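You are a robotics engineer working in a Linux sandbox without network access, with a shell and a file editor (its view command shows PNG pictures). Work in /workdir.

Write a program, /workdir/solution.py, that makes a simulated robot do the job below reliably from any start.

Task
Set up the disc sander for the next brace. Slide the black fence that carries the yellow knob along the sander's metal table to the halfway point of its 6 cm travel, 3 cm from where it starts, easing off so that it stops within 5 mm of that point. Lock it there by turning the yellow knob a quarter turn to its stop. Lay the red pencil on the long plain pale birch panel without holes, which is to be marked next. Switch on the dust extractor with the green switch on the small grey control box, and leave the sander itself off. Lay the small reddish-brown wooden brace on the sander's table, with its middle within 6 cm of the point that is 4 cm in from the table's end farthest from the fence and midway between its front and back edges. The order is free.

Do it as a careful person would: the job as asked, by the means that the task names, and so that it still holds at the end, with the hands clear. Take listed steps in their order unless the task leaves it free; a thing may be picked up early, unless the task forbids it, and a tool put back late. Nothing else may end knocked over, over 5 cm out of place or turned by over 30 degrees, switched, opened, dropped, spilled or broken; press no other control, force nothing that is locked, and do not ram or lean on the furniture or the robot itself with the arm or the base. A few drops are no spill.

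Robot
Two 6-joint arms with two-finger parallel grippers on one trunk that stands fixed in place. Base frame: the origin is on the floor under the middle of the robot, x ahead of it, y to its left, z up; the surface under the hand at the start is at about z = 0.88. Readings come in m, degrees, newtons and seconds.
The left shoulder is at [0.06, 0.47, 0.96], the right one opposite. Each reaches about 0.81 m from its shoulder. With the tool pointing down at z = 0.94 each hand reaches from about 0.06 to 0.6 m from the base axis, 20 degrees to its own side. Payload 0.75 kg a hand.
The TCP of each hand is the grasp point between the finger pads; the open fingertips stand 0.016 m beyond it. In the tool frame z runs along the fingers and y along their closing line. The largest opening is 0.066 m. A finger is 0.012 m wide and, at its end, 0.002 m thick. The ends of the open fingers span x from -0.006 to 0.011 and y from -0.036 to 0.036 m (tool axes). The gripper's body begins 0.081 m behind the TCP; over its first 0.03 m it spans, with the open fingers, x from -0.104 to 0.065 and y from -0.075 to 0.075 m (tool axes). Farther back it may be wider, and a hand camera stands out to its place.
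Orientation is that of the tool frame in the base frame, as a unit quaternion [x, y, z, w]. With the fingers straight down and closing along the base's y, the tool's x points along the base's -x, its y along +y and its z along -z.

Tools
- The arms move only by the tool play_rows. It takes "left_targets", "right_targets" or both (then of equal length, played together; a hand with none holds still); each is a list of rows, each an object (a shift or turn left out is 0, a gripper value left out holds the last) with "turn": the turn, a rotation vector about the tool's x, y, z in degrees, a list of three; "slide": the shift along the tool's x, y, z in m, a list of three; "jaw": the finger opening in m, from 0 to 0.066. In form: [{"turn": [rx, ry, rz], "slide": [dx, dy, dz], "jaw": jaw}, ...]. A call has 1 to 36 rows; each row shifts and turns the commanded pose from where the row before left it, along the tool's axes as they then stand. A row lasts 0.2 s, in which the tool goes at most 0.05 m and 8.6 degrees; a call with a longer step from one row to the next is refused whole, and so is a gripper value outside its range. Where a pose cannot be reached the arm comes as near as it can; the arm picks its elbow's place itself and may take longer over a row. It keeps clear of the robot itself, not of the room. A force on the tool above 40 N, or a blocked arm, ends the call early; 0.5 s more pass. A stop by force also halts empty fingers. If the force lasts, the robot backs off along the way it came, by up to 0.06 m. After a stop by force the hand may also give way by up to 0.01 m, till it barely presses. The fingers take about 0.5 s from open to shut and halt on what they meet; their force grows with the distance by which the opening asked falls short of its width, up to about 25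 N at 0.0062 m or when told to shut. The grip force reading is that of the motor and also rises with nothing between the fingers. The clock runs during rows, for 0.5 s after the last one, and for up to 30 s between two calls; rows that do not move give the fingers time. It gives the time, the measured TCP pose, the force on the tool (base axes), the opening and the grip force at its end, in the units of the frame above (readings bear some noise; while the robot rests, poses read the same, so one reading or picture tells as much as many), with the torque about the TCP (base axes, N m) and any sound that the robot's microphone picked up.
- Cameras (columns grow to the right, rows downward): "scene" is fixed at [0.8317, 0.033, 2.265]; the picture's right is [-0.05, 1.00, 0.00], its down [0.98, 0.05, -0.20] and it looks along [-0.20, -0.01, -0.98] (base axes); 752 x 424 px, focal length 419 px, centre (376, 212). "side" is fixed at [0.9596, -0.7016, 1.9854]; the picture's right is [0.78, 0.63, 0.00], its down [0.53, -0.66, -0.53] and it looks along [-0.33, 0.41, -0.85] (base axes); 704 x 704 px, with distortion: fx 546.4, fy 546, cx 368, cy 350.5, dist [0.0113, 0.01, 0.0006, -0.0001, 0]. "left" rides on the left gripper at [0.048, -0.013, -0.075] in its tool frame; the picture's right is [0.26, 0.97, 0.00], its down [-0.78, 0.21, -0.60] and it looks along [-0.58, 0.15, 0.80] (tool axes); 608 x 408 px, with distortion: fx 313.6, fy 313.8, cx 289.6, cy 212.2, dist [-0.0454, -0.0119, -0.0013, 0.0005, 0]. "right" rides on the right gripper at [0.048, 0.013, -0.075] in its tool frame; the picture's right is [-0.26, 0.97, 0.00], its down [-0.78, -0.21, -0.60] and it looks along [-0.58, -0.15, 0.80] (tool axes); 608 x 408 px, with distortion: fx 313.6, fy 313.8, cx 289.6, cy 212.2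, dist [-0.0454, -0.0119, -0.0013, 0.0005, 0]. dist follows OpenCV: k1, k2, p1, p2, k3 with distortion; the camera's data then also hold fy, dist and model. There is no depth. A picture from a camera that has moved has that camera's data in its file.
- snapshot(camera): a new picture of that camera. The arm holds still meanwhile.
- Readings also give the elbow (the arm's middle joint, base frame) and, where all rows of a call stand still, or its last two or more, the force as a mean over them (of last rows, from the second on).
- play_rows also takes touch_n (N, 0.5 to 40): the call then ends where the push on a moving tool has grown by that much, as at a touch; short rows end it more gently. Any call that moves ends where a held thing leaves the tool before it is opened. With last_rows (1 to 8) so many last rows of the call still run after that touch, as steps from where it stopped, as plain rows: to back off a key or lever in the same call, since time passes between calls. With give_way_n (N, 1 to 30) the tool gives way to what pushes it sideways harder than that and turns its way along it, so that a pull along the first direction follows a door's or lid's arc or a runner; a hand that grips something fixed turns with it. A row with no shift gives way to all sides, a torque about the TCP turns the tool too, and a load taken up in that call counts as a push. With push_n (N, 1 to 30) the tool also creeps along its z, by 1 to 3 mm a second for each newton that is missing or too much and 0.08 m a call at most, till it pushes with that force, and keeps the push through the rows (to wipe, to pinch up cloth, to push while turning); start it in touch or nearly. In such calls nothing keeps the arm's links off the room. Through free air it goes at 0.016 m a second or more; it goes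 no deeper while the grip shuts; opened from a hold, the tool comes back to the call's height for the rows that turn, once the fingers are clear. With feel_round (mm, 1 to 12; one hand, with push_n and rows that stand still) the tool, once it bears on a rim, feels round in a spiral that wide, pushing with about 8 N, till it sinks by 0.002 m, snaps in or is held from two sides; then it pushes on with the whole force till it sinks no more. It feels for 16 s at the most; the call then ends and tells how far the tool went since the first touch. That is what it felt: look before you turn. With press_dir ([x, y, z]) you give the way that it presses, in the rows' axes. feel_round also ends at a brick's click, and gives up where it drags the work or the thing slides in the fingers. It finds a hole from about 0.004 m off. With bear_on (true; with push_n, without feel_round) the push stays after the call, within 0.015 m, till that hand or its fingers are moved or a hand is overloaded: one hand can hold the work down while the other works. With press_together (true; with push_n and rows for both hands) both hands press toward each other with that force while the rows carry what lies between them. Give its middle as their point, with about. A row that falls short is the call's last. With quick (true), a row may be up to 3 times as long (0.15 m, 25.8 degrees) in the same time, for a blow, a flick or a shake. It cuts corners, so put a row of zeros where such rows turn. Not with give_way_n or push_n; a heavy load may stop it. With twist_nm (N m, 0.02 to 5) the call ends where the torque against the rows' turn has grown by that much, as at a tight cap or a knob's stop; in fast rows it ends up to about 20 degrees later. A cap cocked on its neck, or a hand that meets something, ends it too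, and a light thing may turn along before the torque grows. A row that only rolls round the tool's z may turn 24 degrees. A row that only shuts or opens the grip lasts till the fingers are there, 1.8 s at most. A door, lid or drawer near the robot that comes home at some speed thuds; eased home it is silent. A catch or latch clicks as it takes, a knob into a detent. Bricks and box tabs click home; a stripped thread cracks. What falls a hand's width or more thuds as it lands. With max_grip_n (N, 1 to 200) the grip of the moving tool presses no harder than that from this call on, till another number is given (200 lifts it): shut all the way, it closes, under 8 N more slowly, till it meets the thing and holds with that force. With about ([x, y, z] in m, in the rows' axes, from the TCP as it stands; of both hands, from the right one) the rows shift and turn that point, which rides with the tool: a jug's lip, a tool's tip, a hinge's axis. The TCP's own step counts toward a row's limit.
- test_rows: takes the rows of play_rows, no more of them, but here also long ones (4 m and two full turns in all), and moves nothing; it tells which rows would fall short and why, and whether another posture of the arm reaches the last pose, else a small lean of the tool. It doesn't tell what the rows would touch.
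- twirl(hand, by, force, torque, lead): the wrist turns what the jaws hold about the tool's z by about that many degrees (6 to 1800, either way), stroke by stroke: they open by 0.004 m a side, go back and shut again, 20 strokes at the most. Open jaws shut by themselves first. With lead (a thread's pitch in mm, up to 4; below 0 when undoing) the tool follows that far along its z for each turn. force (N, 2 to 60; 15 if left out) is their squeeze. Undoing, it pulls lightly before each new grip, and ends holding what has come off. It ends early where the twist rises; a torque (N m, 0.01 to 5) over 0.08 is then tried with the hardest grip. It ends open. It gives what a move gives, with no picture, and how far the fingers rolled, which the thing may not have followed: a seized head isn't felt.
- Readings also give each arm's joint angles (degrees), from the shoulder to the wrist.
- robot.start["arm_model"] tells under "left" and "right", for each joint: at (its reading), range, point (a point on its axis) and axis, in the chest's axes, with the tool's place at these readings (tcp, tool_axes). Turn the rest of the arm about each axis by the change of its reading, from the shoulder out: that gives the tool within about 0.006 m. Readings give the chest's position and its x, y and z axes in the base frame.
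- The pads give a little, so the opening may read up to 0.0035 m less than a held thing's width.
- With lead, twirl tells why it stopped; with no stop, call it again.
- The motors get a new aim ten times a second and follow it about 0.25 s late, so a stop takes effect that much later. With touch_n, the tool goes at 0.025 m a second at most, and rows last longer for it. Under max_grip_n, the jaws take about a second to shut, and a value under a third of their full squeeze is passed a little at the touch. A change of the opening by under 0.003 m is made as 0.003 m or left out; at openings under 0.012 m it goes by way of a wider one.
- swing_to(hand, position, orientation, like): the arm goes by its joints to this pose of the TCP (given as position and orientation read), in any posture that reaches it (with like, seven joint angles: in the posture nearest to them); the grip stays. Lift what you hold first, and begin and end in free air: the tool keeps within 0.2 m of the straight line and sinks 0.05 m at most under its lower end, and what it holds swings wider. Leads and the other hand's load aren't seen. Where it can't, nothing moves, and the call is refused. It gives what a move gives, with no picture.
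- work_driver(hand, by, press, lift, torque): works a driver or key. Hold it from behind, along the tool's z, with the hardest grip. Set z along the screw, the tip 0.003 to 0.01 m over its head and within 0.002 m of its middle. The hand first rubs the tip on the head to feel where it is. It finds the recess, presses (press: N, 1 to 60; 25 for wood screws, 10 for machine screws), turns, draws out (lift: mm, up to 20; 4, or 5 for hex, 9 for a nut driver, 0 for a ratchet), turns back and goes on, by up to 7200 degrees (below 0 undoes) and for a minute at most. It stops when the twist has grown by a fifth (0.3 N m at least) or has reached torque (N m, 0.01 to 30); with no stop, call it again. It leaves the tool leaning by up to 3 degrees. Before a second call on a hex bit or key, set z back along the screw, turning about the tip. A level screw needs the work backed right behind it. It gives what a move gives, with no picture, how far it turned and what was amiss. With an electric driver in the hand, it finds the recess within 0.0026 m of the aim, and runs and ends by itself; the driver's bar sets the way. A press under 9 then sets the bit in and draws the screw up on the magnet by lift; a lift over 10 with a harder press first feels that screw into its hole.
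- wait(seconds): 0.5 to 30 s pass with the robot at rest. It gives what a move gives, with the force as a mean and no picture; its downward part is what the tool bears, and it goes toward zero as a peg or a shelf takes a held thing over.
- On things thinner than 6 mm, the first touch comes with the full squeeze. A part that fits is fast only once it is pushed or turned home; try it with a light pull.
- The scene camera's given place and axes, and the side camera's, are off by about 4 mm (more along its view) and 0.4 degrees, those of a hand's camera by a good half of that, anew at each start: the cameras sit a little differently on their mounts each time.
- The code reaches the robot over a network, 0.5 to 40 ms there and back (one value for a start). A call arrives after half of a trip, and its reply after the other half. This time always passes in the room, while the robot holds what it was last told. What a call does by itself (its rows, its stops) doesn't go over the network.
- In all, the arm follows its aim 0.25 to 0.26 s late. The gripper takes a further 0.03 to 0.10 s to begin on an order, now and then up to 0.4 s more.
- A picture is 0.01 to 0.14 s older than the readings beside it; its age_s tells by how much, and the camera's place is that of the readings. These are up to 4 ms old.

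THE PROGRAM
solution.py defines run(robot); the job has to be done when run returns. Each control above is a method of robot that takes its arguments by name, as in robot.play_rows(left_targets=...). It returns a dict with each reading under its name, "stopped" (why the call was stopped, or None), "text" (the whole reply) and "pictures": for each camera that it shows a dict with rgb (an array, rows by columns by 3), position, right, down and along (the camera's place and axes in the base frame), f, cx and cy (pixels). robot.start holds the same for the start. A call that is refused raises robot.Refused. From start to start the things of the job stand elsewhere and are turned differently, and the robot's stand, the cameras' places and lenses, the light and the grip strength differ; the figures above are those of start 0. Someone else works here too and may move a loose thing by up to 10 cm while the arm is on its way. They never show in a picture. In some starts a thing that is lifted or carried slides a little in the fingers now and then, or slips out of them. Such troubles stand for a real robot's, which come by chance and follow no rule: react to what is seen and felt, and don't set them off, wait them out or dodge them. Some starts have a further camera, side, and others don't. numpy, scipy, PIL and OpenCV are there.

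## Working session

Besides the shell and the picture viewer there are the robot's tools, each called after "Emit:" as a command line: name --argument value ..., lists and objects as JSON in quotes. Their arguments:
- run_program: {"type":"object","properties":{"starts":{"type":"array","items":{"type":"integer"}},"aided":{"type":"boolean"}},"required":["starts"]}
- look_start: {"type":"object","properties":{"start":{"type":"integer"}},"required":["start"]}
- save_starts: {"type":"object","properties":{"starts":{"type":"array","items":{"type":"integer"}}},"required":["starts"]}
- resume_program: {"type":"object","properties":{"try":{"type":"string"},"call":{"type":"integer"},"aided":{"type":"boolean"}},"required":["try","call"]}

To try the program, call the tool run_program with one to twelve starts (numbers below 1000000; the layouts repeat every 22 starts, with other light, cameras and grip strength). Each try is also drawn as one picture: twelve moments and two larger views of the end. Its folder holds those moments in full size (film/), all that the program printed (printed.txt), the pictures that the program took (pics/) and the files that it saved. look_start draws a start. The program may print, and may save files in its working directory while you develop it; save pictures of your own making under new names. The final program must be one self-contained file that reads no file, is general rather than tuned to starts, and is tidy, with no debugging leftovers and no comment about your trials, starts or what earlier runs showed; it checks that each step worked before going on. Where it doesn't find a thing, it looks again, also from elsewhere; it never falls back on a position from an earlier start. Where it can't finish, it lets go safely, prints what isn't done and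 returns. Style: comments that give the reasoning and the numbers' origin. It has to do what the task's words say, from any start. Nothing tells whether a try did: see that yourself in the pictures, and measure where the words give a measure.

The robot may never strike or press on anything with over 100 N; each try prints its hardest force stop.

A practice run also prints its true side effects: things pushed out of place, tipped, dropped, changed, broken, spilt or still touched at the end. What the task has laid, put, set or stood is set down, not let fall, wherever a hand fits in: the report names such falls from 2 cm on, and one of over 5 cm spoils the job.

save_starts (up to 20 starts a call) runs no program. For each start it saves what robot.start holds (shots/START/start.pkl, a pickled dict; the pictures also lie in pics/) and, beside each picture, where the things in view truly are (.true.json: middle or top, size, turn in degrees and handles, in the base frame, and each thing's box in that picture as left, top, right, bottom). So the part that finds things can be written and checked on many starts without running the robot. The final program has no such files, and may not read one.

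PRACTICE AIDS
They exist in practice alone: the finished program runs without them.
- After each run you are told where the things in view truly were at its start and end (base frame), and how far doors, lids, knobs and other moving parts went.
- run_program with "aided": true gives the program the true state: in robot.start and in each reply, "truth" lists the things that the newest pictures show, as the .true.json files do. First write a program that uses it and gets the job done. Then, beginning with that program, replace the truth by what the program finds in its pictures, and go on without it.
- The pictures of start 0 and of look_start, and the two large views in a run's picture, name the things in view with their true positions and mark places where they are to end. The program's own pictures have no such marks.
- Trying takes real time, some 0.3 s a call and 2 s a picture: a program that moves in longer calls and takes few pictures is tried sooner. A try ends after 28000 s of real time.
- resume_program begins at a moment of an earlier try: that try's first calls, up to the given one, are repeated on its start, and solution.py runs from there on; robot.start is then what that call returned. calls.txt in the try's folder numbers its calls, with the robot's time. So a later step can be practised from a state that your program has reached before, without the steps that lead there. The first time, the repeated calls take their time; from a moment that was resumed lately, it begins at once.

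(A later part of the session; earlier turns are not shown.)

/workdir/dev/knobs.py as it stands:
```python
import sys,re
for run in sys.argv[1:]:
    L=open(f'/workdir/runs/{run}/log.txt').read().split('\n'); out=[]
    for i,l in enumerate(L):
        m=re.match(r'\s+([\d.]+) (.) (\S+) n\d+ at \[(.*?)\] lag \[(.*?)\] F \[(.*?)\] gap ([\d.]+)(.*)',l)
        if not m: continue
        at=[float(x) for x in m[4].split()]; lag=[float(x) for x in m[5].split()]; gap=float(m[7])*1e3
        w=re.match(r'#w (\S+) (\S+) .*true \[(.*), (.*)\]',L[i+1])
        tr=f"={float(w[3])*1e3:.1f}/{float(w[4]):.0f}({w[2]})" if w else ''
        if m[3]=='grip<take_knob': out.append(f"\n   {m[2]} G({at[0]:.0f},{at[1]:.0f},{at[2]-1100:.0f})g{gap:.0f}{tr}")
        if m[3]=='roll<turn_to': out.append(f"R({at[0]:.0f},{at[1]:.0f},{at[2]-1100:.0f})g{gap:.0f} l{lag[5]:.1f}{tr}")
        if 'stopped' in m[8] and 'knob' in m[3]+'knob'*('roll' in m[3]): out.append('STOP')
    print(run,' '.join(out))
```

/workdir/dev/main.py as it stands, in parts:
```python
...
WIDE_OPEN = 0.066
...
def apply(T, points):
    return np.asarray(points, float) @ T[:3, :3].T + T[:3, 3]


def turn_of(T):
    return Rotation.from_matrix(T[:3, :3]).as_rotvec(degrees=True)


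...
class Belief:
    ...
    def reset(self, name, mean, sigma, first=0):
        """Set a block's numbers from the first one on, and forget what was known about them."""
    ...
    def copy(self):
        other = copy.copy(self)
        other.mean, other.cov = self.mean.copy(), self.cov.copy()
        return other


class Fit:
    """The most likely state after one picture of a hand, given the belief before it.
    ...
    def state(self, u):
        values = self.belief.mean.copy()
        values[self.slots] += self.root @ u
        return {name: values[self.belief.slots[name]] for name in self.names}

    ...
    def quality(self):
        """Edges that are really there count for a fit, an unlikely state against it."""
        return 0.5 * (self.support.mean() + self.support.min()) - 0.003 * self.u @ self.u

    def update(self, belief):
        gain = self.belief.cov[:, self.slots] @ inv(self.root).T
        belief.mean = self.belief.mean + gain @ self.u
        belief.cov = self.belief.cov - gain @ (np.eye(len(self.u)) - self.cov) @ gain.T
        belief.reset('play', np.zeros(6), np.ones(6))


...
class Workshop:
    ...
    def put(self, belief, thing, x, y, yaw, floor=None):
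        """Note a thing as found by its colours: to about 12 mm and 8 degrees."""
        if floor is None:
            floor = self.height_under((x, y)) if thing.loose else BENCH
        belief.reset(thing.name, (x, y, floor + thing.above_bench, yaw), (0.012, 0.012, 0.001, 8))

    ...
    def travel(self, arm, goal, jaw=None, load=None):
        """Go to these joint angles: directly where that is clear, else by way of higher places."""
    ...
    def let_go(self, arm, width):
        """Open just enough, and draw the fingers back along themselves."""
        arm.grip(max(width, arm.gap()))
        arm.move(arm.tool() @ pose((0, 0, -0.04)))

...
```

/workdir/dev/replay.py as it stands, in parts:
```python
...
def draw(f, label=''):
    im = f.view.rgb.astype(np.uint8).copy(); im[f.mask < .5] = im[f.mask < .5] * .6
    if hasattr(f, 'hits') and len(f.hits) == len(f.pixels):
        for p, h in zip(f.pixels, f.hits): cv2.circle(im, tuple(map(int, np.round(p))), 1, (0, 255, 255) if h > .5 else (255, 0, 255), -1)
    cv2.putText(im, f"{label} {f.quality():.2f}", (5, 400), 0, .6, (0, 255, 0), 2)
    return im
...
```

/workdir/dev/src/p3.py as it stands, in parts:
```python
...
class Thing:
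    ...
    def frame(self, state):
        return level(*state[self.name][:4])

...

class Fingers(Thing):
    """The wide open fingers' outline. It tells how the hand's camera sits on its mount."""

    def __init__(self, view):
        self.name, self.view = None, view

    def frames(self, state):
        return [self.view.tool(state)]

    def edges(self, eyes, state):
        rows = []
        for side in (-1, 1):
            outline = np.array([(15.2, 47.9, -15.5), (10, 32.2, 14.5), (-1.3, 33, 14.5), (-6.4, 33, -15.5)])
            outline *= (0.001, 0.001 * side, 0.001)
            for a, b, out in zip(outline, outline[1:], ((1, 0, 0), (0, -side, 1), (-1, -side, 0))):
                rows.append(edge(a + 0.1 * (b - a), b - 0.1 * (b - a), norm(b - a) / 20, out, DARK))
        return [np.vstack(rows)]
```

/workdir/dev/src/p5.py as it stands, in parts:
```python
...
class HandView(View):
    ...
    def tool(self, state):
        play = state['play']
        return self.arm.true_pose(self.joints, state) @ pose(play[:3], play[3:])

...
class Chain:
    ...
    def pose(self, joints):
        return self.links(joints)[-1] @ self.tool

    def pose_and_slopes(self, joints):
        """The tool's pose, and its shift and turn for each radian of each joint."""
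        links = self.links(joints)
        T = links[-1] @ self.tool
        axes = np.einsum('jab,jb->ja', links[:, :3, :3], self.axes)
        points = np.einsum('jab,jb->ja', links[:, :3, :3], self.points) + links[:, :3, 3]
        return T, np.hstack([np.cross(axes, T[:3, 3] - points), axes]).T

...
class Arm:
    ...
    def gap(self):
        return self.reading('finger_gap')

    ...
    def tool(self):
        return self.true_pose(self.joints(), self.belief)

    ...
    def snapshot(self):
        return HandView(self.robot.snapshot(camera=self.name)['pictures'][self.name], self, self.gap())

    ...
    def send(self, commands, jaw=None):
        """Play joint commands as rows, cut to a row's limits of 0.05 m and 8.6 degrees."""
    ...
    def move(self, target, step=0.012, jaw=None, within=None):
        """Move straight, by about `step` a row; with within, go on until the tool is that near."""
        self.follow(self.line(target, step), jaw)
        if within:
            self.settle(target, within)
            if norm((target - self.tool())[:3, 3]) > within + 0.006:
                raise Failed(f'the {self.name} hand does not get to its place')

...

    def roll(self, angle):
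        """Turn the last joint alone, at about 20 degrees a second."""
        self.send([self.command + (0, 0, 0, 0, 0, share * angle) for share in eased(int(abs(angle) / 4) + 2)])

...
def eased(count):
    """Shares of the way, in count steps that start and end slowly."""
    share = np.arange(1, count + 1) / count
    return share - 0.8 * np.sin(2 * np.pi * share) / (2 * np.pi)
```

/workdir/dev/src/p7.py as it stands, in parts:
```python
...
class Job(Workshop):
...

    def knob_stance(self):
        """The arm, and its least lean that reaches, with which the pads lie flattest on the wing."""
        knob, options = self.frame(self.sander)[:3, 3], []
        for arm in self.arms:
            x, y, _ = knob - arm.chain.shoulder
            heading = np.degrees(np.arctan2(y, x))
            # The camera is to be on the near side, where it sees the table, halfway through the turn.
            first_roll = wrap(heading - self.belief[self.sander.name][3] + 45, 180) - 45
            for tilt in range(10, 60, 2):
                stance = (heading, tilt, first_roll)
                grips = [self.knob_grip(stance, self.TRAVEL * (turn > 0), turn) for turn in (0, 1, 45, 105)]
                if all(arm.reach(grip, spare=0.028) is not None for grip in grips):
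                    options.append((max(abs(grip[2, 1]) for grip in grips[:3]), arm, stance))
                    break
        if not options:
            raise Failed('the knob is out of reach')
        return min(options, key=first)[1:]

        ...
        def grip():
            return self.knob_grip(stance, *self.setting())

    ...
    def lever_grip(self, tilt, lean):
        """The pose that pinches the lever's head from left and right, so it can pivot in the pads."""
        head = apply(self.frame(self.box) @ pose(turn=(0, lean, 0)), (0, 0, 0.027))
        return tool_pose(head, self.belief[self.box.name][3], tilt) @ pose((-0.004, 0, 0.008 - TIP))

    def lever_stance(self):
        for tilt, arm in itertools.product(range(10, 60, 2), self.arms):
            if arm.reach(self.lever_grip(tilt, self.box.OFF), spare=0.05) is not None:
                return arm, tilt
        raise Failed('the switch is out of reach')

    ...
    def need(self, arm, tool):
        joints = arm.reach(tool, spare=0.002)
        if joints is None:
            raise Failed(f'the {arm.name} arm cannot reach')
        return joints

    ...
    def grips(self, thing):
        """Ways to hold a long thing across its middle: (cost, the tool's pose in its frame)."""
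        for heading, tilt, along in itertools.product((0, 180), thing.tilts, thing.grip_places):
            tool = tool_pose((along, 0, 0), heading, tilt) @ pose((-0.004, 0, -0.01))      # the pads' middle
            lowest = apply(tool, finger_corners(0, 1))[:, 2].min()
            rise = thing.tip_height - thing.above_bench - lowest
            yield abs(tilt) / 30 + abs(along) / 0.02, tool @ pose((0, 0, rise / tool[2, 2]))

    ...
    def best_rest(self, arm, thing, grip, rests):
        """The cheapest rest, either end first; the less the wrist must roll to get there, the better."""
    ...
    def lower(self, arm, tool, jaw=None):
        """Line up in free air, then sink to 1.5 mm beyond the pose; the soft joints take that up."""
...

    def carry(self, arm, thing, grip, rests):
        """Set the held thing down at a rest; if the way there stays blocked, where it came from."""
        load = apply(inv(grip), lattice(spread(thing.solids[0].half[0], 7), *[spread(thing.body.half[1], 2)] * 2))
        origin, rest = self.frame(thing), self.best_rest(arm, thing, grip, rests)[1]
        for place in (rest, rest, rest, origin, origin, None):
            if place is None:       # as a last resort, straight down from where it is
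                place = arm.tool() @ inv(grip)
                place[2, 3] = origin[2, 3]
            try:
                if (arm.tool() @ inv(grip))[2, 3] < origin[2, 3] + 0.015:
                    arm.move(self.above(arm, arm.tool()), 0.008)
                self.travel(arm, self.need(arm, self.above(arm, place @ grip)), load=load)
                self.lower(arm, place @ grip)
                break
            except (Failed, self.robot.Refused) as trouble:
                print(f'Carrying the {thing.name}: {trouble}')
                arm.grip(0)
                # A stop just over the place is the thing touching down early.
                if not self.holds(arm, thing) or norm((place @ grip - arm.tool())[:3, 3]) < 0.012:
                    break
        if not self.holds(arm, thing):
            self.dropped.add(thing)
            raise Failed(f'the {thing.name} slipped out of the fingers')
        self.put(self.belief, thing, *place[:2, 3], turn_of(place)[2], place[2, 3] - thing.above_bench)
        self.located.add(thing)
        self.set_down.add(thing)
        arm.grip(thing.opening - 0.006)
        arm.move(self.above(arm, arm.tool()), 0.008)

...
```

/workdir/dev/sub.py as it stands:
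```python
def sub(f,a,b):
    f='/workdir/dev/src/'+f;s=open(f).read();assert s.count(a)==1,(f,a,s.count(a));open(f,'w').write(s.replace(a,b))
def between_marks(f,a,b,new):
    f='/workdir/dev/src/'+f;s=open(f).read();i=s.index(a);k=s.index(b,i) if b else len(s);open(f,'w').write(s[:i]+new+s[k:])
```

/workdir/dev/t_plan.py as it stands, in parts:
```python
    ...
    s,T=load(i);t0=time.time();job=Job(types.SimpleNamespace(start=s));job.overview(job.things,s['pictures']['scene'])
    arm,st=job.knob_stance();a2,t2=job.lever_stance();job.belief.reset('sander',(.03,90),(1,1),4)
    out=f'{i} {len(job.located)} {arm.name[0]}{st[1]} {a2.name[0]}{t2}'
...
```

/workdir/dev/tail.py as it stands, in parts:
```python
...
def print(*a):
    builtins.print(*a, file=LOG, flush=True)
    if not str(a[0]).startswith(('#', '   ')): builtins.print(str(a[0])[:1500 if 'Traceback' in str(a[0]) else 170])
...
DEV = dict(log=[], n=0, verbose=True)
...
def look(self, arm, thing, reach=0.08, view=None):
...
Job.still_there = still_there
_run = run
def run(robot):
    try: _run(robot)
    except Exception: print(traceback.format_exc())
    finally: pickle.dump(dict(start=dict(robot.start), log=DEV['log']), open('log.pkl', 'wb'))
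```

```bash
cd /workdir/runs; f() { grep -B$2 -A$3 "$4" $1/log.txt | sed 's/stopped in row \([0-9]*\) (.* hand): the/ROW\1/; s/ (the readings.*//; s/; the commanded.*//' | grep -v "^Trying\|^Carry" | cut -c1-175; echo; }; f 017_start15 3 1 "blocked.*measured one$" | head -8; f 017_start17 2 1 "^   .*blocked" ; f 017_start15 3 4 "^   .*passed its"; grep -h ANCHOR 017*/log.txt; f 017_start35 2 0 "^   .*passed its" | grep -v "^--"; f 017_start11 2 0 "^   .*passed its"; f 017_start18 2 0 "^   .*passed its"; python ../dev/knobs.py 017_start{5,11,13,15,17,18,19,21,9,35}
```

```text
#w 29.9 0 sup [0.84 0.91 0.7 ] true [0.0303, -0.0] gap 0.014
   39.3 l roll<turn_to n13 at [ 476.7  -24.  1109.5] lag [-0.3 -0.2 -0.2  0.4  0.3  3.9] F [-5. 10.  3.] gap 0.0099 
#w 31.7 39 sup [0.75 0.84 0.23] true [0.031, 35.2] gap 0.0099
   42.0 l roll<turn_to n22 at [ 476.9  -24.1 1110.2] lag [-0.4 -0.1 -0.3  0.9  0.3 77.2] F [-7.  8. -7.] gap 0.0086 ROW9 arm was blocked (hand on the other arm)
   43.4 l grip<let_go n1 at [ 476.9  -23.9 1110.2] lag [-0.   0.1 -0.2  0.   0.2  0.1] F [-7.  9. -7.] gap 0.0237 

   37.5 l roll<turn_to n13 at [ 476.4  -23.3 1110.5] lag [ 0.3  0.1 -0.8 -0.4  0.5 -0.6] F [-5.  5.  2.] gap 0.0093 
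#w 32.0 43 sup [0.78 0.84 0.3 ] true [0.0308, 40.0] gap 0.0093
   41.4 l roll<turn_to n21 at [ 475.5  -23.9 1111.6] lag [-0.2 -0.1 -0.6  2.1  0.2 32.4] F [-2.  3.  0.] gap 0.0112 ROW15 arm was blocked (hand on the other arm)

   223.9 r swing<travel n11 at [ 418.4 -353.5 1103.4] lag [-0.4  1.8  1.5  0.2 -0.4 -0.8] F [  2.   1. -10.] gap 0.0289  held [11. -7. 24.]
   227.8 r swing<travel n16 at [ 488.4 -150.7 1131. ] lag [-1.7 -0.5 -0.1 -0.9 -0.1 -1.7] F [ -4. -13.   3.] gap 0.0294  held [ 9. -3.  2.]
   229.7 r move<lower n7 at [ 493.  -141.6 1126.7] lag [-1.5 -1.6 -0.9 -0.6 -1.2 -1.6] F [19.  4. 26.] gap 0.0294  held [ 7. -3.  0.]
   231.1 r settle<move n2 at [ 490.4 -138.7 1124.7] lag [-2.2 -2.6 -1.4 -0.8 -2.8 -2.7] F [-1.  0. -0.] gap 0.0302 ROW2 force on the tool passed its limit at 40 N
   231.9 r grip<carry n1 at [ 490.6 -138.8 1124.8] lag [-0.  -0.   0.1  0.  -0.1 -0. ] F [-1. -1. -1.] gap 0.0299 
   233.1 r swing<travel n3 at [ 477.  -138.4 1126.3] lag [-0.2 -0.5  0.5 -0.1 -0.5 -0.4] F [-9. -6. -6.] gap 0.0294  held [ 7. -3. -1.]
   234.7 r move<lower n5 at [ 481.4 -131.5 1122.2] lag [-0.1 -1.5 -0.5 -0.1 -0.4 -0.3] F [ 8.  5. 15.] gap 0.0291  held [ 4. -3. -0.]

ANCHOR left [-0.73 -1.17  3.31  1.26 -3.54 -0.79]
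ANCHOR right [ 3.38  3.34 -2.99 -2.37  1.89 -0.62]
   74.4 l settle<move n2 at [608.6 275.4 972.5] lag [ 0.   0.6  0.7  0.2 -0.   0.3] F [-25.  10.  -7.] gap 0.0297 
   75.4 l grip<switch_on n1 at [608.2 273.9 972.9] lag [0.1 0.7 0.4 0.4 0.2 0.2] F [-23.  10.  -1.] gap 0.0106 
   77.0 l switch_on<run n10 at [604.8 273.8 973.8] lag [-0.6  5.1 -5.2  0.   1.6 -0.9] F [-25.   9.  -4.] gap 0.0106 ROW6 force on the tool passed its limit at 40 N
   99.5 l settle<move n2 at [607.4 273.8 973.1] lag [ 0.1  0.7  0.5 -0.  -0.1  0.1] F [ 1. -2.  3.] gap 0.03 
   100.4 l grip<switch_on n1 at [607.8 274.7 972.8] lag [ 0.   0.7  0.5 -0.2 -0.   0.2] F [-9.  3.  0.] gap 0.0106 
   102.1 l switch_on<run n10 at [604.9 274.4 973.5] lag [-0.8  5.  -5.   0.5  1.4 -1.3] F [-22.   9. -10.] gap 0.0106 ROW6 force on the tool passed its limit at 40 N
   222.5 l settle<move n2 at [609.7 265.9 974.7] lag [-0.2  0.6  0.3  0.2  0.5 -0.1] F [-24.  11.  -7.] gap 0.03 
   223.4 l grip<switch_on n1 at [609.8 265.6 974.8] lag [-0.2  0.7  0.2  0.2  0.6 -0.1] F [-14.   7.   1.] gap 0.0109 
   225.2 l switch_on<run n10 at [605.1 265.8 976. ] lag [-0.5  4.1 -3.9 -0.   0.9 -0.7] F [-22.   8.  -5.] gap 0.0109 ROW6 force on the tool passed its limit at 40 N
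   248.1 l settle<move n2 at [608.9 264.8 973.2] lag [-0.1  0.6  0.7  0.2  0.2 -0.1] F [-24.  10.  -7.] gap 0.0297 
   249.2 l grip<switch_on n1 at [609.4 265.6 973.2] lag [-0.1  0.6  0.6 -0.3  0.3  0.2] F [-11.   4.   0.] gap 0.0109 
   250.9 l switch_on<run n10 at [605.7 265.9 974.2] lag [-0.8  4.5 -4.3  0.7  1.2 -1.3] F [-24.   9.  -7.] gap 0.0109 ROW6 force on the tool passed its limit at 40 N
   274.1 l settle<move n2 at [609.3 266.6 974.1] lag [-0.2  0.5  0.6  0.3  0.4  0.1] F [-25.  10.  -6.] gap 0.0297 
   275.1 l grip<switch_on n1 at [609.7 265.5 974.2] lag [-0.1  0.5  0.6  0.2  0.2  0. ] F [ 3. -2.  6.] gap 0.0109 
   276.8 l switch_on<run n10 at [604.8 265.8 975.3] lag [-0.7  3.9 -3.4  0.6  0.3 -1.3] F [-19.   6.  -7.] gap 0.0109 ROW6 force on the tool passed its limit at 40 N

   70.5 l settle<move n2 at [605.4 227.3 973.1] lag [-0.1  0.7  0.6  0.2  0.2 -0. ] F [-15.   9.  -3.] gap 0.0305 
   71.4 l grip<switch_on n1 at [605.3 226.1 972.9] lag [ 0.   0.7  0.7  0.2 -0.   0.1] F [-1.  1.  3.] gap 0.0105 
   73.0 l switch_on<run n10 at [601.2 226.3 974.1] lag [-1.   5.2 -5.3  0.9  1.6 -1.8] F [-21.  12.  -8.] gap 0.0105 ROW6 force on the tool passed its limit at 40 N

   72.1 l settle<move n2 at [610.9 270.9 972.5] lag [ 0.1  0.4  1.1 -0.3 -0.3  0.1] F [-23.  11.  -6.] gap 0.0297 
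   73.0 l grip<switch_on n1 at [610.8 270.  973.1] lag [ 0.1  0.6  0.6 -0.   0.1  0.1] F [-25.  11.  -1.] gap 0.0105 
   74.7 l switch_on<run n10 at [607.6 270.2 974. ] lag [-0.8  5.2 -5.4  0.4  1.5 -1. ] F [-23.   9.  -5.] gap 0.0105 ROW6 force on the tool passed its limit at 40 N

017_start5 
   l G(475,-0,11)g14=6.4/0(0) R(473,-28,12)g9 l-0.4=32.9/40(43) R(473,-24,10)g16 l2.8=30.3/90(89)
017_start11 
   l G(477,5,9)g17=5.5/1(0) R(475,-21,11)g9 l-0.6=30.7/40(43) R(472,-24,11)g16 l2.7=30.8/90(88)
017_start13 
   l G(484,59,8)g16=2.3/-0(1) R(483,28,9)g10 l0.4=30.2/33(38) R(480,28,6)g18 l2.1=30.3/90(88)
017_start15 
   l G(476,2,8)g14=5.6/-0(-1) R(477,-24,10)g10 l3.9=31.0/35(39) R(477,-24,10)g9 l77.2 STOP 
   l G(476,-28,2)g10 R(475,-30,6)g19 l-1.8=35.8/-0(-2) R(473,-24,9)g9 l-0.5=30.3/40(40) R(474,-23,9)g16 l3.0=30.4/90(90)
017_start17 
   l G(478,5,8)g17=4.0/-0(0) R(476,-23,10)g9 l-0.6=30.8/40(43) R(476,-24,12)g11 l32.4 STOP 
   l G(477,-27,5)g16 R(475,-29,6)g21 l3.0=30.5/90(89)
017_start18 
   l G(483,54,6)g17=2.6/-0(1) R(482,24,7)g10 l0.8=30.0/33(40) R(479,22,7)g19 l3.0=30.1/90(89)
017_start19 
   r G(484,-13,6)g14=0.1/4(-1) R(485,-47,8)g14 l-0.9=28.7/39(38) R(480,-52,3)g12 l-1.0=28.3/90(91) R(480,-53,2)g11 l-1.4=28.3/90(91) R(479,-53,2)g11 l-1.0=28.3/90(91) 
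   r G(477,-40,6)g16 R(478,-40,6)g16 l-1.3=28.3/90(101) R(479,-41,7)g17 l-1.1=28.3/90(87) R(479,-41,7)g17 l-2.3=28.3/90(87)
017_start21 
   l G(481,105,6)g14=1.5/-0(1) R(481,74,6)g10 l0.7=30.1/33(40) R(480,75,6)g16 l2.3=30.3/90(88)
017_start9 
   r G(477,-98,6)g12=-0.0/0(-1) R(476,-128,7)g14 l-1.1=29.9/40(41) R(477,-128,8)g14 l-2.1=30.2/90(86)
017_start35 
   l G(479,57,7)g16=2.7/0(1) R(479,28,8)g10 l1.0=30.5/36(41) R(479,29,7)g17 l2.5=30.9/90(88)
```

```bash
cd /workdir/runs; for r in 01[367]_start*; do echo -n "$r: "; grep -o "grip<pick\|held \[.*\]\|left the tool" $r/log.txt | tr -d '.' | tr -s ' ' | sed 's/held //; s/grip<pick/|/; s/\[ /[/' | uniq | tr '\n' ' '; echo; done | awk 'length>20' | cut -c1-230 | grep -E "[0-9]{2}\]|left"; grep -B5 -A14 "held \[11. -7. 24" 017_start15/log.txt | grep -v "^Carr" | cut -c1-150 | sed -n '3,5p;14,20p'; grep -n "" 017_start15/calls.txt | sed -n 18,24p
```

```text
013_start14: | [7 3 9] [7 5 9] [9 1 9] [9 0 9] | [0 5 13] [4 1 13] [4 0 12] [4 1 13] [3 0 13] [2 -6 43] 
013_start16: | [5 -4 12] [8 -1 10] [8 -0 9] [8 -0 10] [9 -1 10] | [2 4 13] [3 3 12] [2 4 13] [2 -7 43] 
013_start2: | [27 56 46] held [3 3 11] [2 3 12] [6 5 11] [6 4 12] [7 5 11] [6 4 11] | [-12 1 12] [-12 1 13] [-12 2 13] [-17 -4 42] 
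013_start20: | [4 3 13] [4 4 11] [4 3 11] [4 4 11] [5 4 11] | [-1 2 13] [-3 2 13] [-2 2 12] [-4 -8 43] 
013_start3: | [41 -1 -6] [43 -3 -3] [44 -3 -3] [43 -3 -3] [44 -3 -3] [43 -3 -5] | [-21 8 9] [-18 9 -1] [-17 9 -2] | [7 -7 15] [10 -10 15] [11 -9 16] [11 -9 15] [10 -15 46] 
013_start7: | [1 -2 12] [1 -3 12] [-0 -5 11] [-0 -4 12] | [-3 -6 13] [-2 -4 14] [-3 -5 14] [-3 -4 13] [-6 -13 43] 
016_start1: | [-8 -7 15] [-14 -1 15] [-14 -0 15] [-15 -0 15] [-15 0 15] [-16 -13 39] | [9 -1 1] [9 -1 0] [-4 7 8] [-4 7 9] [-4 8 9] [-4 7 8] 
016_start10: | [1 -2 13] [0 -2 13] [-3 -3 12] [-3 -2 13] [-2 -2 12] [-2 -3 12] [-3 -3 12] [-2 -15 36] | [-4 0 8] [-4 -0 8] [-4 1 8] [-3 0 7] [-4 0 7] [-4 0 8] [-3 1 8] [-4 1 8] [-3 0 8] 
016_start12: | [8 -3 16] [9 -4 16] [7 3 14] [7 3 13] [6 14 36] | [5 -4 7] [11 -0 2] [9 -0 3] [9 0 2] [8 -0 3] [8 0 2] [8 0 3] 
016_start3: | [1 -3 15] [2 -1 14] [10 9 16] [10 10 16] [9 9 17] [10 9 17] [9 8 16] [9 9 16] [9 20 37] | [-5 1 10] [-3 -6 10] [-3 -7 11] [-3 -7 10] [-3 -6 11] 
016_start4: | [2 6 16] [6 6 17] [5 4 15] [6 5 15] [5 4 15] [5 5 15] [6 6 14] [5 5 14] [8 -5 36] | [5 1 5] left the tool | [6 -1 5] [10 4 2] [14 4 3] [13 4 4] [14 4 3] [13 4 3] [12 4 3] 
016_start5: left the tool | [7 4 15] [7 5 16] [6 5 15] [6 5 16] [7 5 16] [6 5 15] [2 -5 39] | [-0 4 9] [-1 4 9] [3 6 8] [3 6 7] [2 6 8] [2 6 7] [2 6 8] 
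016_start6: | [12 2 16] [14 -0 15] [11 -2 17] [11 -1 18] [11 -0 17] [12 -1 17] [11 -0 17] [11 -1 17] [11 -0 17] [11 -10 39] | [3 -0 7] [5 -0 10] [2 0 12] [3 1 12] [3 0 13] [4 0 13] [3 1 12] [4 1 12] 
016_start8: | [6 2 17] [6 0 15] [5 -0 15] [6 0 15] [5 0 15] [5 1 15] [-1 -8 37] | [3 -0 4] [1 2 5] [0 3 6] [-0 2 6] [1 3 6] [0 2 5] 
017_start11: | [2 -9 14] [7 -9 14] [7 -9 13] [7 -10 13] [7 -9 13] [1 -19 37] | [6 -8 6] [4 -7 9] [6 -8 6] 
017_start13: | [1 -3 13] [0 -3 14] [-2 -3 13] [-3 -3 13] [-3 -2 13] [-3 -3 13] [-3 -2 12] [-11 -12 37] | [4 -2 5] [5 2 5] [8 2 2] [8 2 3] [7 2 3] [7 2 2] [6 1 2] 
017_start15: | [6 -4 12] [6 -5 12] [1 -5 15] [2 -5 15] [2 -5 14] [1 -5 14] [1 -4 13] [1 -14 36] | [11 -11 25] [11 -7 24] [9 -3 2] [7 -3 0] [5 -3 -0] [7 -3 -1] [4 -3 -0] [-2 -4 -1] [-3 -3 -1] [-3 -2 -1] 
017_start17: | [-3 0 13] [-2 1 13] [-3 1 13] [-2 -0 14] [-3 1 13] [-2 -10 37] | [-2 -3 8] [-2 -1 8] [-1 -2 11] [-1 -2 10] [-1 -1 9] [-1 -2 10] [-2 -2 10] 
017_start18: | [-4 -3 14] [-5 -4 13] [-4 -3 14] [-4 -4 14] [-4 -3 15] [-4 -4 14] [-10 -11 38] | [3 -4 6] [4 -2 5] [4 3 3] [4 3 4] [3 2 4] [3 3 4] 
017_start19: | [6 -7 15] [7 -7 14] [3 -7 15] [2 -6 14] [3 -7 15] [3 -6 15] [4 -15 38] | [-0 -6 9] [-1 -5 8] [-1 2 10] [-1 2 9] [-2 2 9] [-1 2 9] [-2 2 9] 
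017_start21: | [10 2 15] [10 2 16] [9 0 14] [10 1 14] [9 1 14] [10 1 14] [10 2 14] [9 -12 37] | [1 -4 8] [3 1 6] [7 3 4] [5 3 5] [6 2 4] [6 2 5] [5 2 5] 
017_start35: | [0 -2 14] [0 -2 13] [-2 -2 13] [-3 -2 12] [-3 -3 12] [-3 -2 12] [-3 -3 13] [-9 -13 37] | [-9 -3 15] [-9 -0 14] [-5 6 13] [-6 6 12] [-6 6 13] 
017_start5: | [8 4 17] [9 3 17] [10 5 15] [9 3 15] [8 4 16] [9 3 15] [9 4 14] [2 -4 39] | [1 1 9] [1 4 9] [4 7 5] [3 7 5] [4 7 5] [4 7 4] [3 7 4] [3 7 5] 
017_start9: | [13 1 14] [16 3 15] [15 3 15] [15 3 14] [15 4 14] [20 -9 38] | [4 -6 9] [7 -2 10] [7 -4 6] [7 -5 6] [7 -4 7] [7 -4 6] [7 -5 7] 
   217.2 r move<lower n7 at [ 428.7 -347.1  901.6] lag [ 0.1  0.2 -0.1 -0.5 -0.   0.2] F [ 1. -0.  5.] gap 0.052 
   218.7 r grip<pick n1 at [ 429.1 -347.1  901.4] lag [ 0.   0.3 -0.1 -0.3 -0.1  0.2] F [ 2. -0.  7.] gap 0.0291 
   221.1 r move<carry n6 at [ 418.2 -350.2  925.4] lag [ 0.2  2.2  0.8 -0.1 -0.6 -0. ] F [ -0.   2. -10.] gap 0.0289  held [ 11. -11.  25.]
   237.6 r move<lower n7 at [ 481.7 -130.8 1102. ] lag [-0.   1.2 -1.1 -0.4  0.5  0.5] F [17. 12. 11.] gap 0.0291  held [-3. -3. -1.]
   238.4 r lower<carry n1 at [ 481.9 -130.6 1102.1] lag [-0.   0.4 -0.3 -0.1  0.   0.1] F [13.  9. 10.] gap 0.0291  held [-3. -2. -1.]
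   239.4 r grip<carry n1 at [ 481.9 -130.6 1102.1] lag [-0.   0.4 -0.3 -0.   0.  -0.1] F [ 2.  2. -1.] gap 0.046 
   241.2 r move<carry n6 at [ 473.7 -137.5 1140.5] lag [ 0.1  1.3  0.5  0.1 -0.2  0. ] F [-0.  1. -9.] gap 0.046 
   242.6 r swing<travel n4 at [ 439.4 -202.5 1159.9] lag [ 0.   0.9 -0.2 -0.  -0.6  0.1] F [15. 10.  7.] gap 0.066 
#22 r bra ok q [0.85 0.45 0.4  0.48] sup [0.85] u 0.2 [ 485.8 -128.1 1078.1] [-121.] d [-0.2 -1.5  0.9]  true [0.49, -0.123, 1.077] 60.0
18:18 34.2 s snapshot
19:19 35.7 s play_rows
20:20 35.8 s snapshot
21:21 39.3 s play_rows
22:22 39.4 s snapshot
23:23 42.0 s play_rows
24:24 43.4 s play_rows
```

```bash
cd /workdir; cat > solution.py <<'EOF'
def run(robot):
    print([l for l in robot.start['text'].split('\n') if not l.startswith(('chest',))])
EOF
```

```text
(no output)
```

Emit:
resume_program --try "017_start15" --call 23

```text
start 15: the program ran to its end; ended at 42 s after 0 calls; force stops 0; side effects: fence lock is still touched; fence lock was not taken as far as it goes; picture: runs/018_start15/film.png
truly, at the start (base frame, m): sander fence middle [0.496, -0.002, 1.072], slid to 0.0 (shut 0.0, open 0.06); fence lock middle [0.483, -0.001, 1.098], turned to 0.0 degrees (shut 0.0, open 90.0); pencil middle [0.304, -0.326, 0.884], turned 3.0 degrees; birch back panel middle [0.816, -0.395, 0.884], turned -1.0 degrees; extractor switch middle [0.607, 0.22, 0.957], turned to -22.0 degrees (shut -22.0, open 22.0); hardwood brace middle [0.44, -0.341, 0.895], turned -91.0 degrees; sander table top [0.493, -0.115, 1.062], turned -90.0 degrees; tape measure middle [0.3, -0.55, 0.913], turned -90.0 degrees
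truly, at the end (base frame, m): sander fence middle [0.496, -0.032, 1.072], slid to 0.0307 (shut 0.0, open 0.06); fence lock middle [0.483, -0.031, 1.098], turned to 41.5 degrees (shut 0.0, open 90.0); pencil middle [0.304, -0.326, 0.884], turned 3.0 degrees; birch back panel middle [0.816, -0.395, 0.884], turned -1.0 degrees; extractor switch middle [0.607, 0.22, 0.957], turned to -22.0 degrees (shut -22.0, open 22.0); hardwood brace middle [0.44, -0.341, 0.895], turned -91.0 degrees; sander table top [0.493, -0.115, 1.062], turned -90.0 degrees; sanding disc middle [0.551, -0.08, 1.07], turned to -0.0 degrees (shut 0.0, open 360.0); sander switch middle [0.61, -0.08, 1.159], turned to -22.0 degrees (shut -22.0, open 22.0); disc sander middle [0.604, -0.082, 1.017], turned -90.0 degrees
truly, parts that move: sander fence slides from 0 (shut) to 60 (open) mm: 0 at the start, 0 to 31 on the way, 30.7 at the end; fence lock turns from 0 (shut) to 90 (open) degrees: 0 at the start, 0 to 41.5 on the way, 41.5 at the end; extractor switch turns from -22 (shut) to 22 (open) degrees: -22 at the start, -22 to -22 on the way, -22 at the end; sander switch turns from -22 (shut) to 22 (open) degrees: -22 at the start, -22 to -22 on the way, -22 at the end; sanding disc turns from 0 (shut) to 360 (open) degrees: -0 at the start, -0 to -0 on the way, -0 at the end
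['clock: 42.0', 'left_position: [0.4796, -0.0208, 1.1077]', 'left_orientation: [0.327, 0.863, -0.177, 0.341]', 'left_force: [-7.8, 8.7, -7.5]', 'left_wrist_torque: [-0.25, -0.24, -0.03]', 'left_finger_gap: 0.0086', 'left_grip_force: 33.2', 'left_joint angles: [49.8, 32.6, 0.0, 44.2, -1.3, 58.1, 8.4]', 'left_elbow: [0.197, 0.308, 1.1809]', 'right_position: [0.4296, -0.0298, 1.1499]', 'right_orientation: [0.707, -0.634, -0.019, -0.313]', 'right_force: [-3.8, -3.5, -3.7]', 'right_wrist_torque: [0.28, -0.59, -0.28]', 'right_finger_gap: 0.0663', 'right_grip_force: 0.4', 'right_joint angles: [49.6, 23.1, 0.0, 47.8, 1.2, 72.6, -46.7]', 'right_elbow: [0.1719, -0.339, 1.212]', "left joints allow a turn about the tool's z of: [180.0, -160.0]", 'stops so far: 1', 'stopped in row 9 (left hand): the arm was blocked (hand on the other arm); the commanded pose is now the measured one']
```

```bash
cd /workdir/dev; cat sub.py build.sh; sed -n '/    def set_fence/,/    def need/p' src/p7.py; for r in 5 11 15 17 19; do echo -n "$r: "; grep "^#[0-9]" ../runs/017_start$r/log.txt | head -4 | cut -c1-12 | tr '\n' ' '; echo; done
```

```text
def sub(f,a,b):
    f='/workdir/dev/src/'+f;s=open(f).read();assert s.count(a)==1,(f,a,s.count(a));open(f,'w').write(s.replace(a,b))
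def between_marks(f,a,b,new):
    f='/workdir/dev/src/'+f;s=open(f).read();i=s.index(a);k=s.index(b,i) if b else len(s);open(f,'w').write(s[:i]+new+s[k:])
#!/bin/bash
# build.sh [tail]  -> dev/main.py (clean) and solution.py (with an optional development tail)
cd /workdir/dev; cat src/p*.py > main.py
if [ -n "$1" ]; then cat main.py "$@" > ../solution.py; fi
    def set_fence(self):
        self.find(self.sander)
        arm, stance = self.knob_stance()
        # Seen from afar and from two sides, the sander gives away this arm's errors.
        for turn, backs in ((45, (0.15, 0.18, 0.12)), (90, (0.09, 0.12))):
            self.inspect(arm, self.sander, self.knob_grip(stance, self.setting()[0], turn), backs)
        (arm, stance), felt = self.knob_stance(), False
        for attempt in itertools.count():
            self.measure(arm, self.sander, self.knob_grip(stance, *self.setting()), (0.06, 0.09, 0.12))
            travel, turn = self.setting()
            # The turn is seen only to about 4 degrees, so the stop must also have been felt, or tried twice.
            if abs(travel - self.TRAVEL) < self.NEAR and turn > self.QUARTER - 5 and (felt or attempt > 1):
                return
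            if attempt == 4:
                raise Failed('the fence does not stay at its mark, or the knob does not reach its stop')
            felt = self.work_knob(arm, stance)

    # ----- extractor switch

    def lever_grip(self, tilt, lean):
        """The pose that pinches the lever's head from left and right, so it can pivot in the pads."""
        head = apply(self.frame(self.box) @ pose(turn=(0, lean, 0)), (0, 0, 0.027))
        return tool_pose(head, self.belief[self.box.name][3], tilt) @ pose((-0.004, 0, 0.008 - TIP))

    def lever_stance(self):
        for tilt, arm in itertools.product(range(10, 60, 2), self.arms):
            if arm.reach(self.lever_grip(tilt, self.box.OFF), spare=0.05) is not None:
                return arm, tilt
        raise Failed('the switch is out of reach')

    def switch_on(self):
        self.find(self.box)
        arm, tilt = self.lever_stance()
        for _ in range(4):
            # From straight ahead the lever's lean hardly shows, so it is also seen from the side.
            views = [self.inspect(arm, self.box, self.lever_grip(tilt, 0) @ pose(turn=(0, 0, roll))) for roll in (70, 0)]
            if not any(views):
                self.located.discard(self.box)
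                raise Failed('the control box does not show clearly')
            lean = self.belief[self.box.name][4]
            if lean < 0:        # it rests only at its two stops
                return
            arm, tilt = self.lever_stance()
            self.travel(arm, self.need(arm, self.lever_grip(tilt, lean) @ pose((0, 0, -0.04))), WIDE_OPEN)
            self.look(arm, self.box)
            arm.move(self.lever_grip(tilt, lean), 0.005, jaw=0.03, within=0.002)
            if arm.grip(0) > 0.003:
                self.belief.reset(self.box.name, [0], [22], first=4)
                leans = lean + eased(10) * (self.box.ON - lean)
                arm.follow([self.need(arm, self.lever_grip(tilt, lean)) for lean in leans])
                # Past the middle of its 20 mm stroke it snaps home; a stiff one holds the soft arm back.
                arm.settle(self.lever_grip(tilt, self.box.ON), 0.008)
            self.let_go(arm, 0.03)
        raise Failed('the lever does not stay on')

    def need(self, arm, tool):
5: #1 l san ok  #2 l san ok  #3 l san ok  #4 l san ok  
11: #1 l san ok  #2 l san ok  #3 l san ok  #4 l san ok  
15: #1 r san ok  #2 r san ok  #3 l san ok  #4 l san ok  
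17: #1 r san ok  #2 r san ok  #3 l san ok  #4 l san ok  
19: #1 r san ok  #2 r san ok  #3 r san ok  #4 r san ok  
```

```bash
cd /workdir/dev; cat > e3.py <<'EOF'
from sub import *
# one arm per attempt
sub('p7.py', '''    def knob_stance(self):
        """The arm, and its least lean that reaches, with which the pads lie flattest on the wing."""
        knob, options = self.frame(self.sander)[:3, 3], []
        for arm in self.arms:
''', '''    def knob_stance(self, arms):
        """The arm, and its least lean that reaches, with which the pads lie flattest on the wing."""
        knob, options = self.frame(self.sander)[:3, 3], []
        for arm in arms:
''')
sub('p7.py', '''                    options.append((max(abs(grip[2, 1]) for grip in grips[:3]), arm, stance))
''', '''                    askew = np.mean([abs(grip[2, 1]) for grip in grips[:3]])
                    options.append((askew + max(0, tilt - 50) / 20, arm, stance))
''')
sub('p7.py', '''        arm, stance = self.knob_stance()
        # Seen''', '''        arm, stance = self.knob_stance(self.arms)
        # Seen''')
sub('p7.py', "        (arm, stance), felt = self.knob_stance(), False\n", "        stance, felt = self.knob_stance([arm])[1], False\n")
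sub('p7.py', '''    def lever_stance(self):
        for tilt, arm in itertools.product(range(10, 60, 2), self.arms):
''', '''    def lever_stance(self, arms):
        for tilt, arm in itertools.product(range(10, 60, 2), arms):
''')
sub('p7.py', '''        arm, tilt = self.lever_stance()
        for _ in range(4):
''', '''        arm, tilt = self.lever_stance(self.arms)
        for _ in range(4):
''')
between_marks('p7.py', "            arm, tilt = self.lever_stance()\n", "            self.let_go(arm, 0.03)", '''            tilt = self.lever_stance([arm])[1]
            self.travel(arm, self.need(arm, self.lever_grip(tilt, lean) @ pose((0, 0, -0.04))), WIDE_OPEN)
            self.look(arm, self.box)
            arm.move(self.lever_grip(tilt, lean), 0.005, jaw=0.03, within=0.002)
            if arm.grip(0) > 0.003:
                self.belief.reset(self.box.name, [0], [22], first=4)
                start, front = arm.tool(), -self.frame(self.box)[:3, 0]
                # It snaps home past the middle of its 20 mm stroke; a stiff one holds the soft arm back.
                for stroke in (0.02, 0.006, 0.006, 0.006):
                    arm.draw(stroke * front)
                    if (arm.tool() - start)[:3, 3] @ front > 0.015:
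                        break
''')
sub('p5.py', '''    def roll(self, angle):
''', '''    def draw(self, shift):
        """Add a shift to the command with the shoulder still; the tool tips about its y instead.

        Near full reach the shoulder's friction alone reads as 25 N, of the 40 N that stop the arm.
        """
        start, joints, commands = self.joints(), self.joints(), []
        for share in np.diff(eased(8), prepend=0):
            T, J = self.chain.pose_and_slopes(joints)
            J = np.vstack([J[:3], T[:3, [0, 2]].T @ J[3:]]) * (1, 0, 1, 1, 1, 1)
            joints += np.degrees(np.linalg.lstsq(J, np.r_[share * shift, 0, 0], rcond=None)[0])
            commands.append(self.command + joints - start)
        self.send(commands)

    def roll(self, angle):
''')
# slides in the fingers
sub('p3.py', '''class Fingers(Thing):
''', '''class Held(Thing):
    """A thing in the fingers. Its state is how far it has slid between them, and tipped."""
    name = 'held'

    def __init__(self, view, thing, grip):
        self.view, self.edges, self.grip = view, thing.edges, grip

    def frames(self, state):
        *slide, tip = state[self.name]
        return [self.view.tool(state) @ pose(slide) @ inv(self.grip) @ pose(turn=(0, tip, 0))]


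class Fingers(Thing):
''')
sub('p7.py', '''    def carry(self, arm, thing, grip, rests):
''', '''    def slide_in_hand(self, arm, thing, grip):
        """How far the held thing is from where it was gripped, in the tool's axes."""
        belief, view = self.belief.copy(), arm.snapshot()
        belief.reset(Held.name, np.zeros(4), (0.01, 0.001, 0.01, 10))
        fit = max((Fit(belief, view, Held(view, thing, grip), view.clear) for _ in range(3)), key=Fit.quality)
        if fit.quality() > 0.6:
            fit.update(belief)
        return belief[Held.name][:3]

    def carry(self, arm, thing, grip, rests):
''')
sub('p7.py', '''        origin, rest = self.frame(thing), self.best_rest(arm, thing, grip, rests)[1]
''', '''        load = np.vstack([load, load + (0, 0, 0.02)])       # room for it to slide down in the fingers
        origin, rest = self.frame(thing), self.best_rest(arm, thing, grip, rests)[1]
''')
sub('p7.py', '''            try:
                if (arm.tool() @ inv(grip))''', '''            self.put(self.belief, thing, *place[:2, 3], turn_of(place)[2], place[2, 3] - thing.above_bench)
            try:
                if (arm.tool() @ inv(grip))''')
sub('p7.py', '''                self.lower(arm, place @ grip)
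''', '''                # If it has tipped in the fingers, the top that it is laid on levels it again.
                self.lower(arm, place @ grip @ pose(-self.slide_in_hand(arm, thing, grip)))
''')
sub('p7.py', '''        self.put(self.belief, thing, *place[:2, 3], turn_of(place)[2], place[2, 3] - thing.above_bench)
        self.located.add(thing)
''', '''        self.located.add(thing)
''')
EOF
python e3.py
python - <<'EOF'
s=open('/workdir/dev/tail.py').read()
s=s.replace("_run = run\n","""_slide = Job.slide_in_hand
def slide_in_hand(self, arm, thing, grip):
    DEV['fits'] = []; v = _slide(self, arm, thing, grip); f = max(DEV['fits'], key=Fit.quality); DEV['n'] += 1
    tr = [(apply(inv(arm.tool()), t['centre']) - inv(grip)[:3, 3]) * 1e3 for t in DEV.get('truth') or [] if thing.name in t['name']]
    print(f"#h{DEV['n']} {thing.name} q", np.array([x.quality() for x in DEV['fits']]), 'fit', f.state(f.u)['held'] * (1e3, 1e3, 1e3, 1), 'true', *tr)
    im = f.view.rgb.astype(np.uint8).copy()
    if hasattr(f, 'hits') and len(f.hits) == len(f.pixels):
        for p, h in zip(f.pixels, f.hits): cv2.circle(im, tuple(map(int, np.round(p))), 1, (0, 255, 255) if h > .5 else (255, 0, 255), -1)
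    cv2.imwrite(f"held_{DEV['n']:03d}.jpg", im[..., ::-1])
    DEV.setdefault('held', []).append(dict(n=DEV['n'], arm=arm.name, thing=thing.name, pic=DEV['pic'], gap=arm.gap(), grip=grip, mean=self.belief.mean.copy(), cov=self.belief.cov.copy()))
    return v
Job.slide_in_hand = slide_in_hand
_run = run
""").replace("log=DEV['log'])","log=DEV['log'], held=DEV.get('held'))")
open('/workdir/dev/tail.py','w').write(s)
EOF
sed -i 's/job.knob_stance()/job.knob_stance(job.arms)/; s/job.lever_stance()/job.lever_stance(job.arms)/' t_plan.py
./build.sh tail.py; python t_plan.py 19 9 | cut -c1-60
```

```text
19 5 l50 l28 | bra r h103 t35 dx4 room 47 -> h62 t35 room 8 
9 5 r28 l52 | bra r h11 t35 dx-4 room 47 -> h62 t35 room 8 c
```

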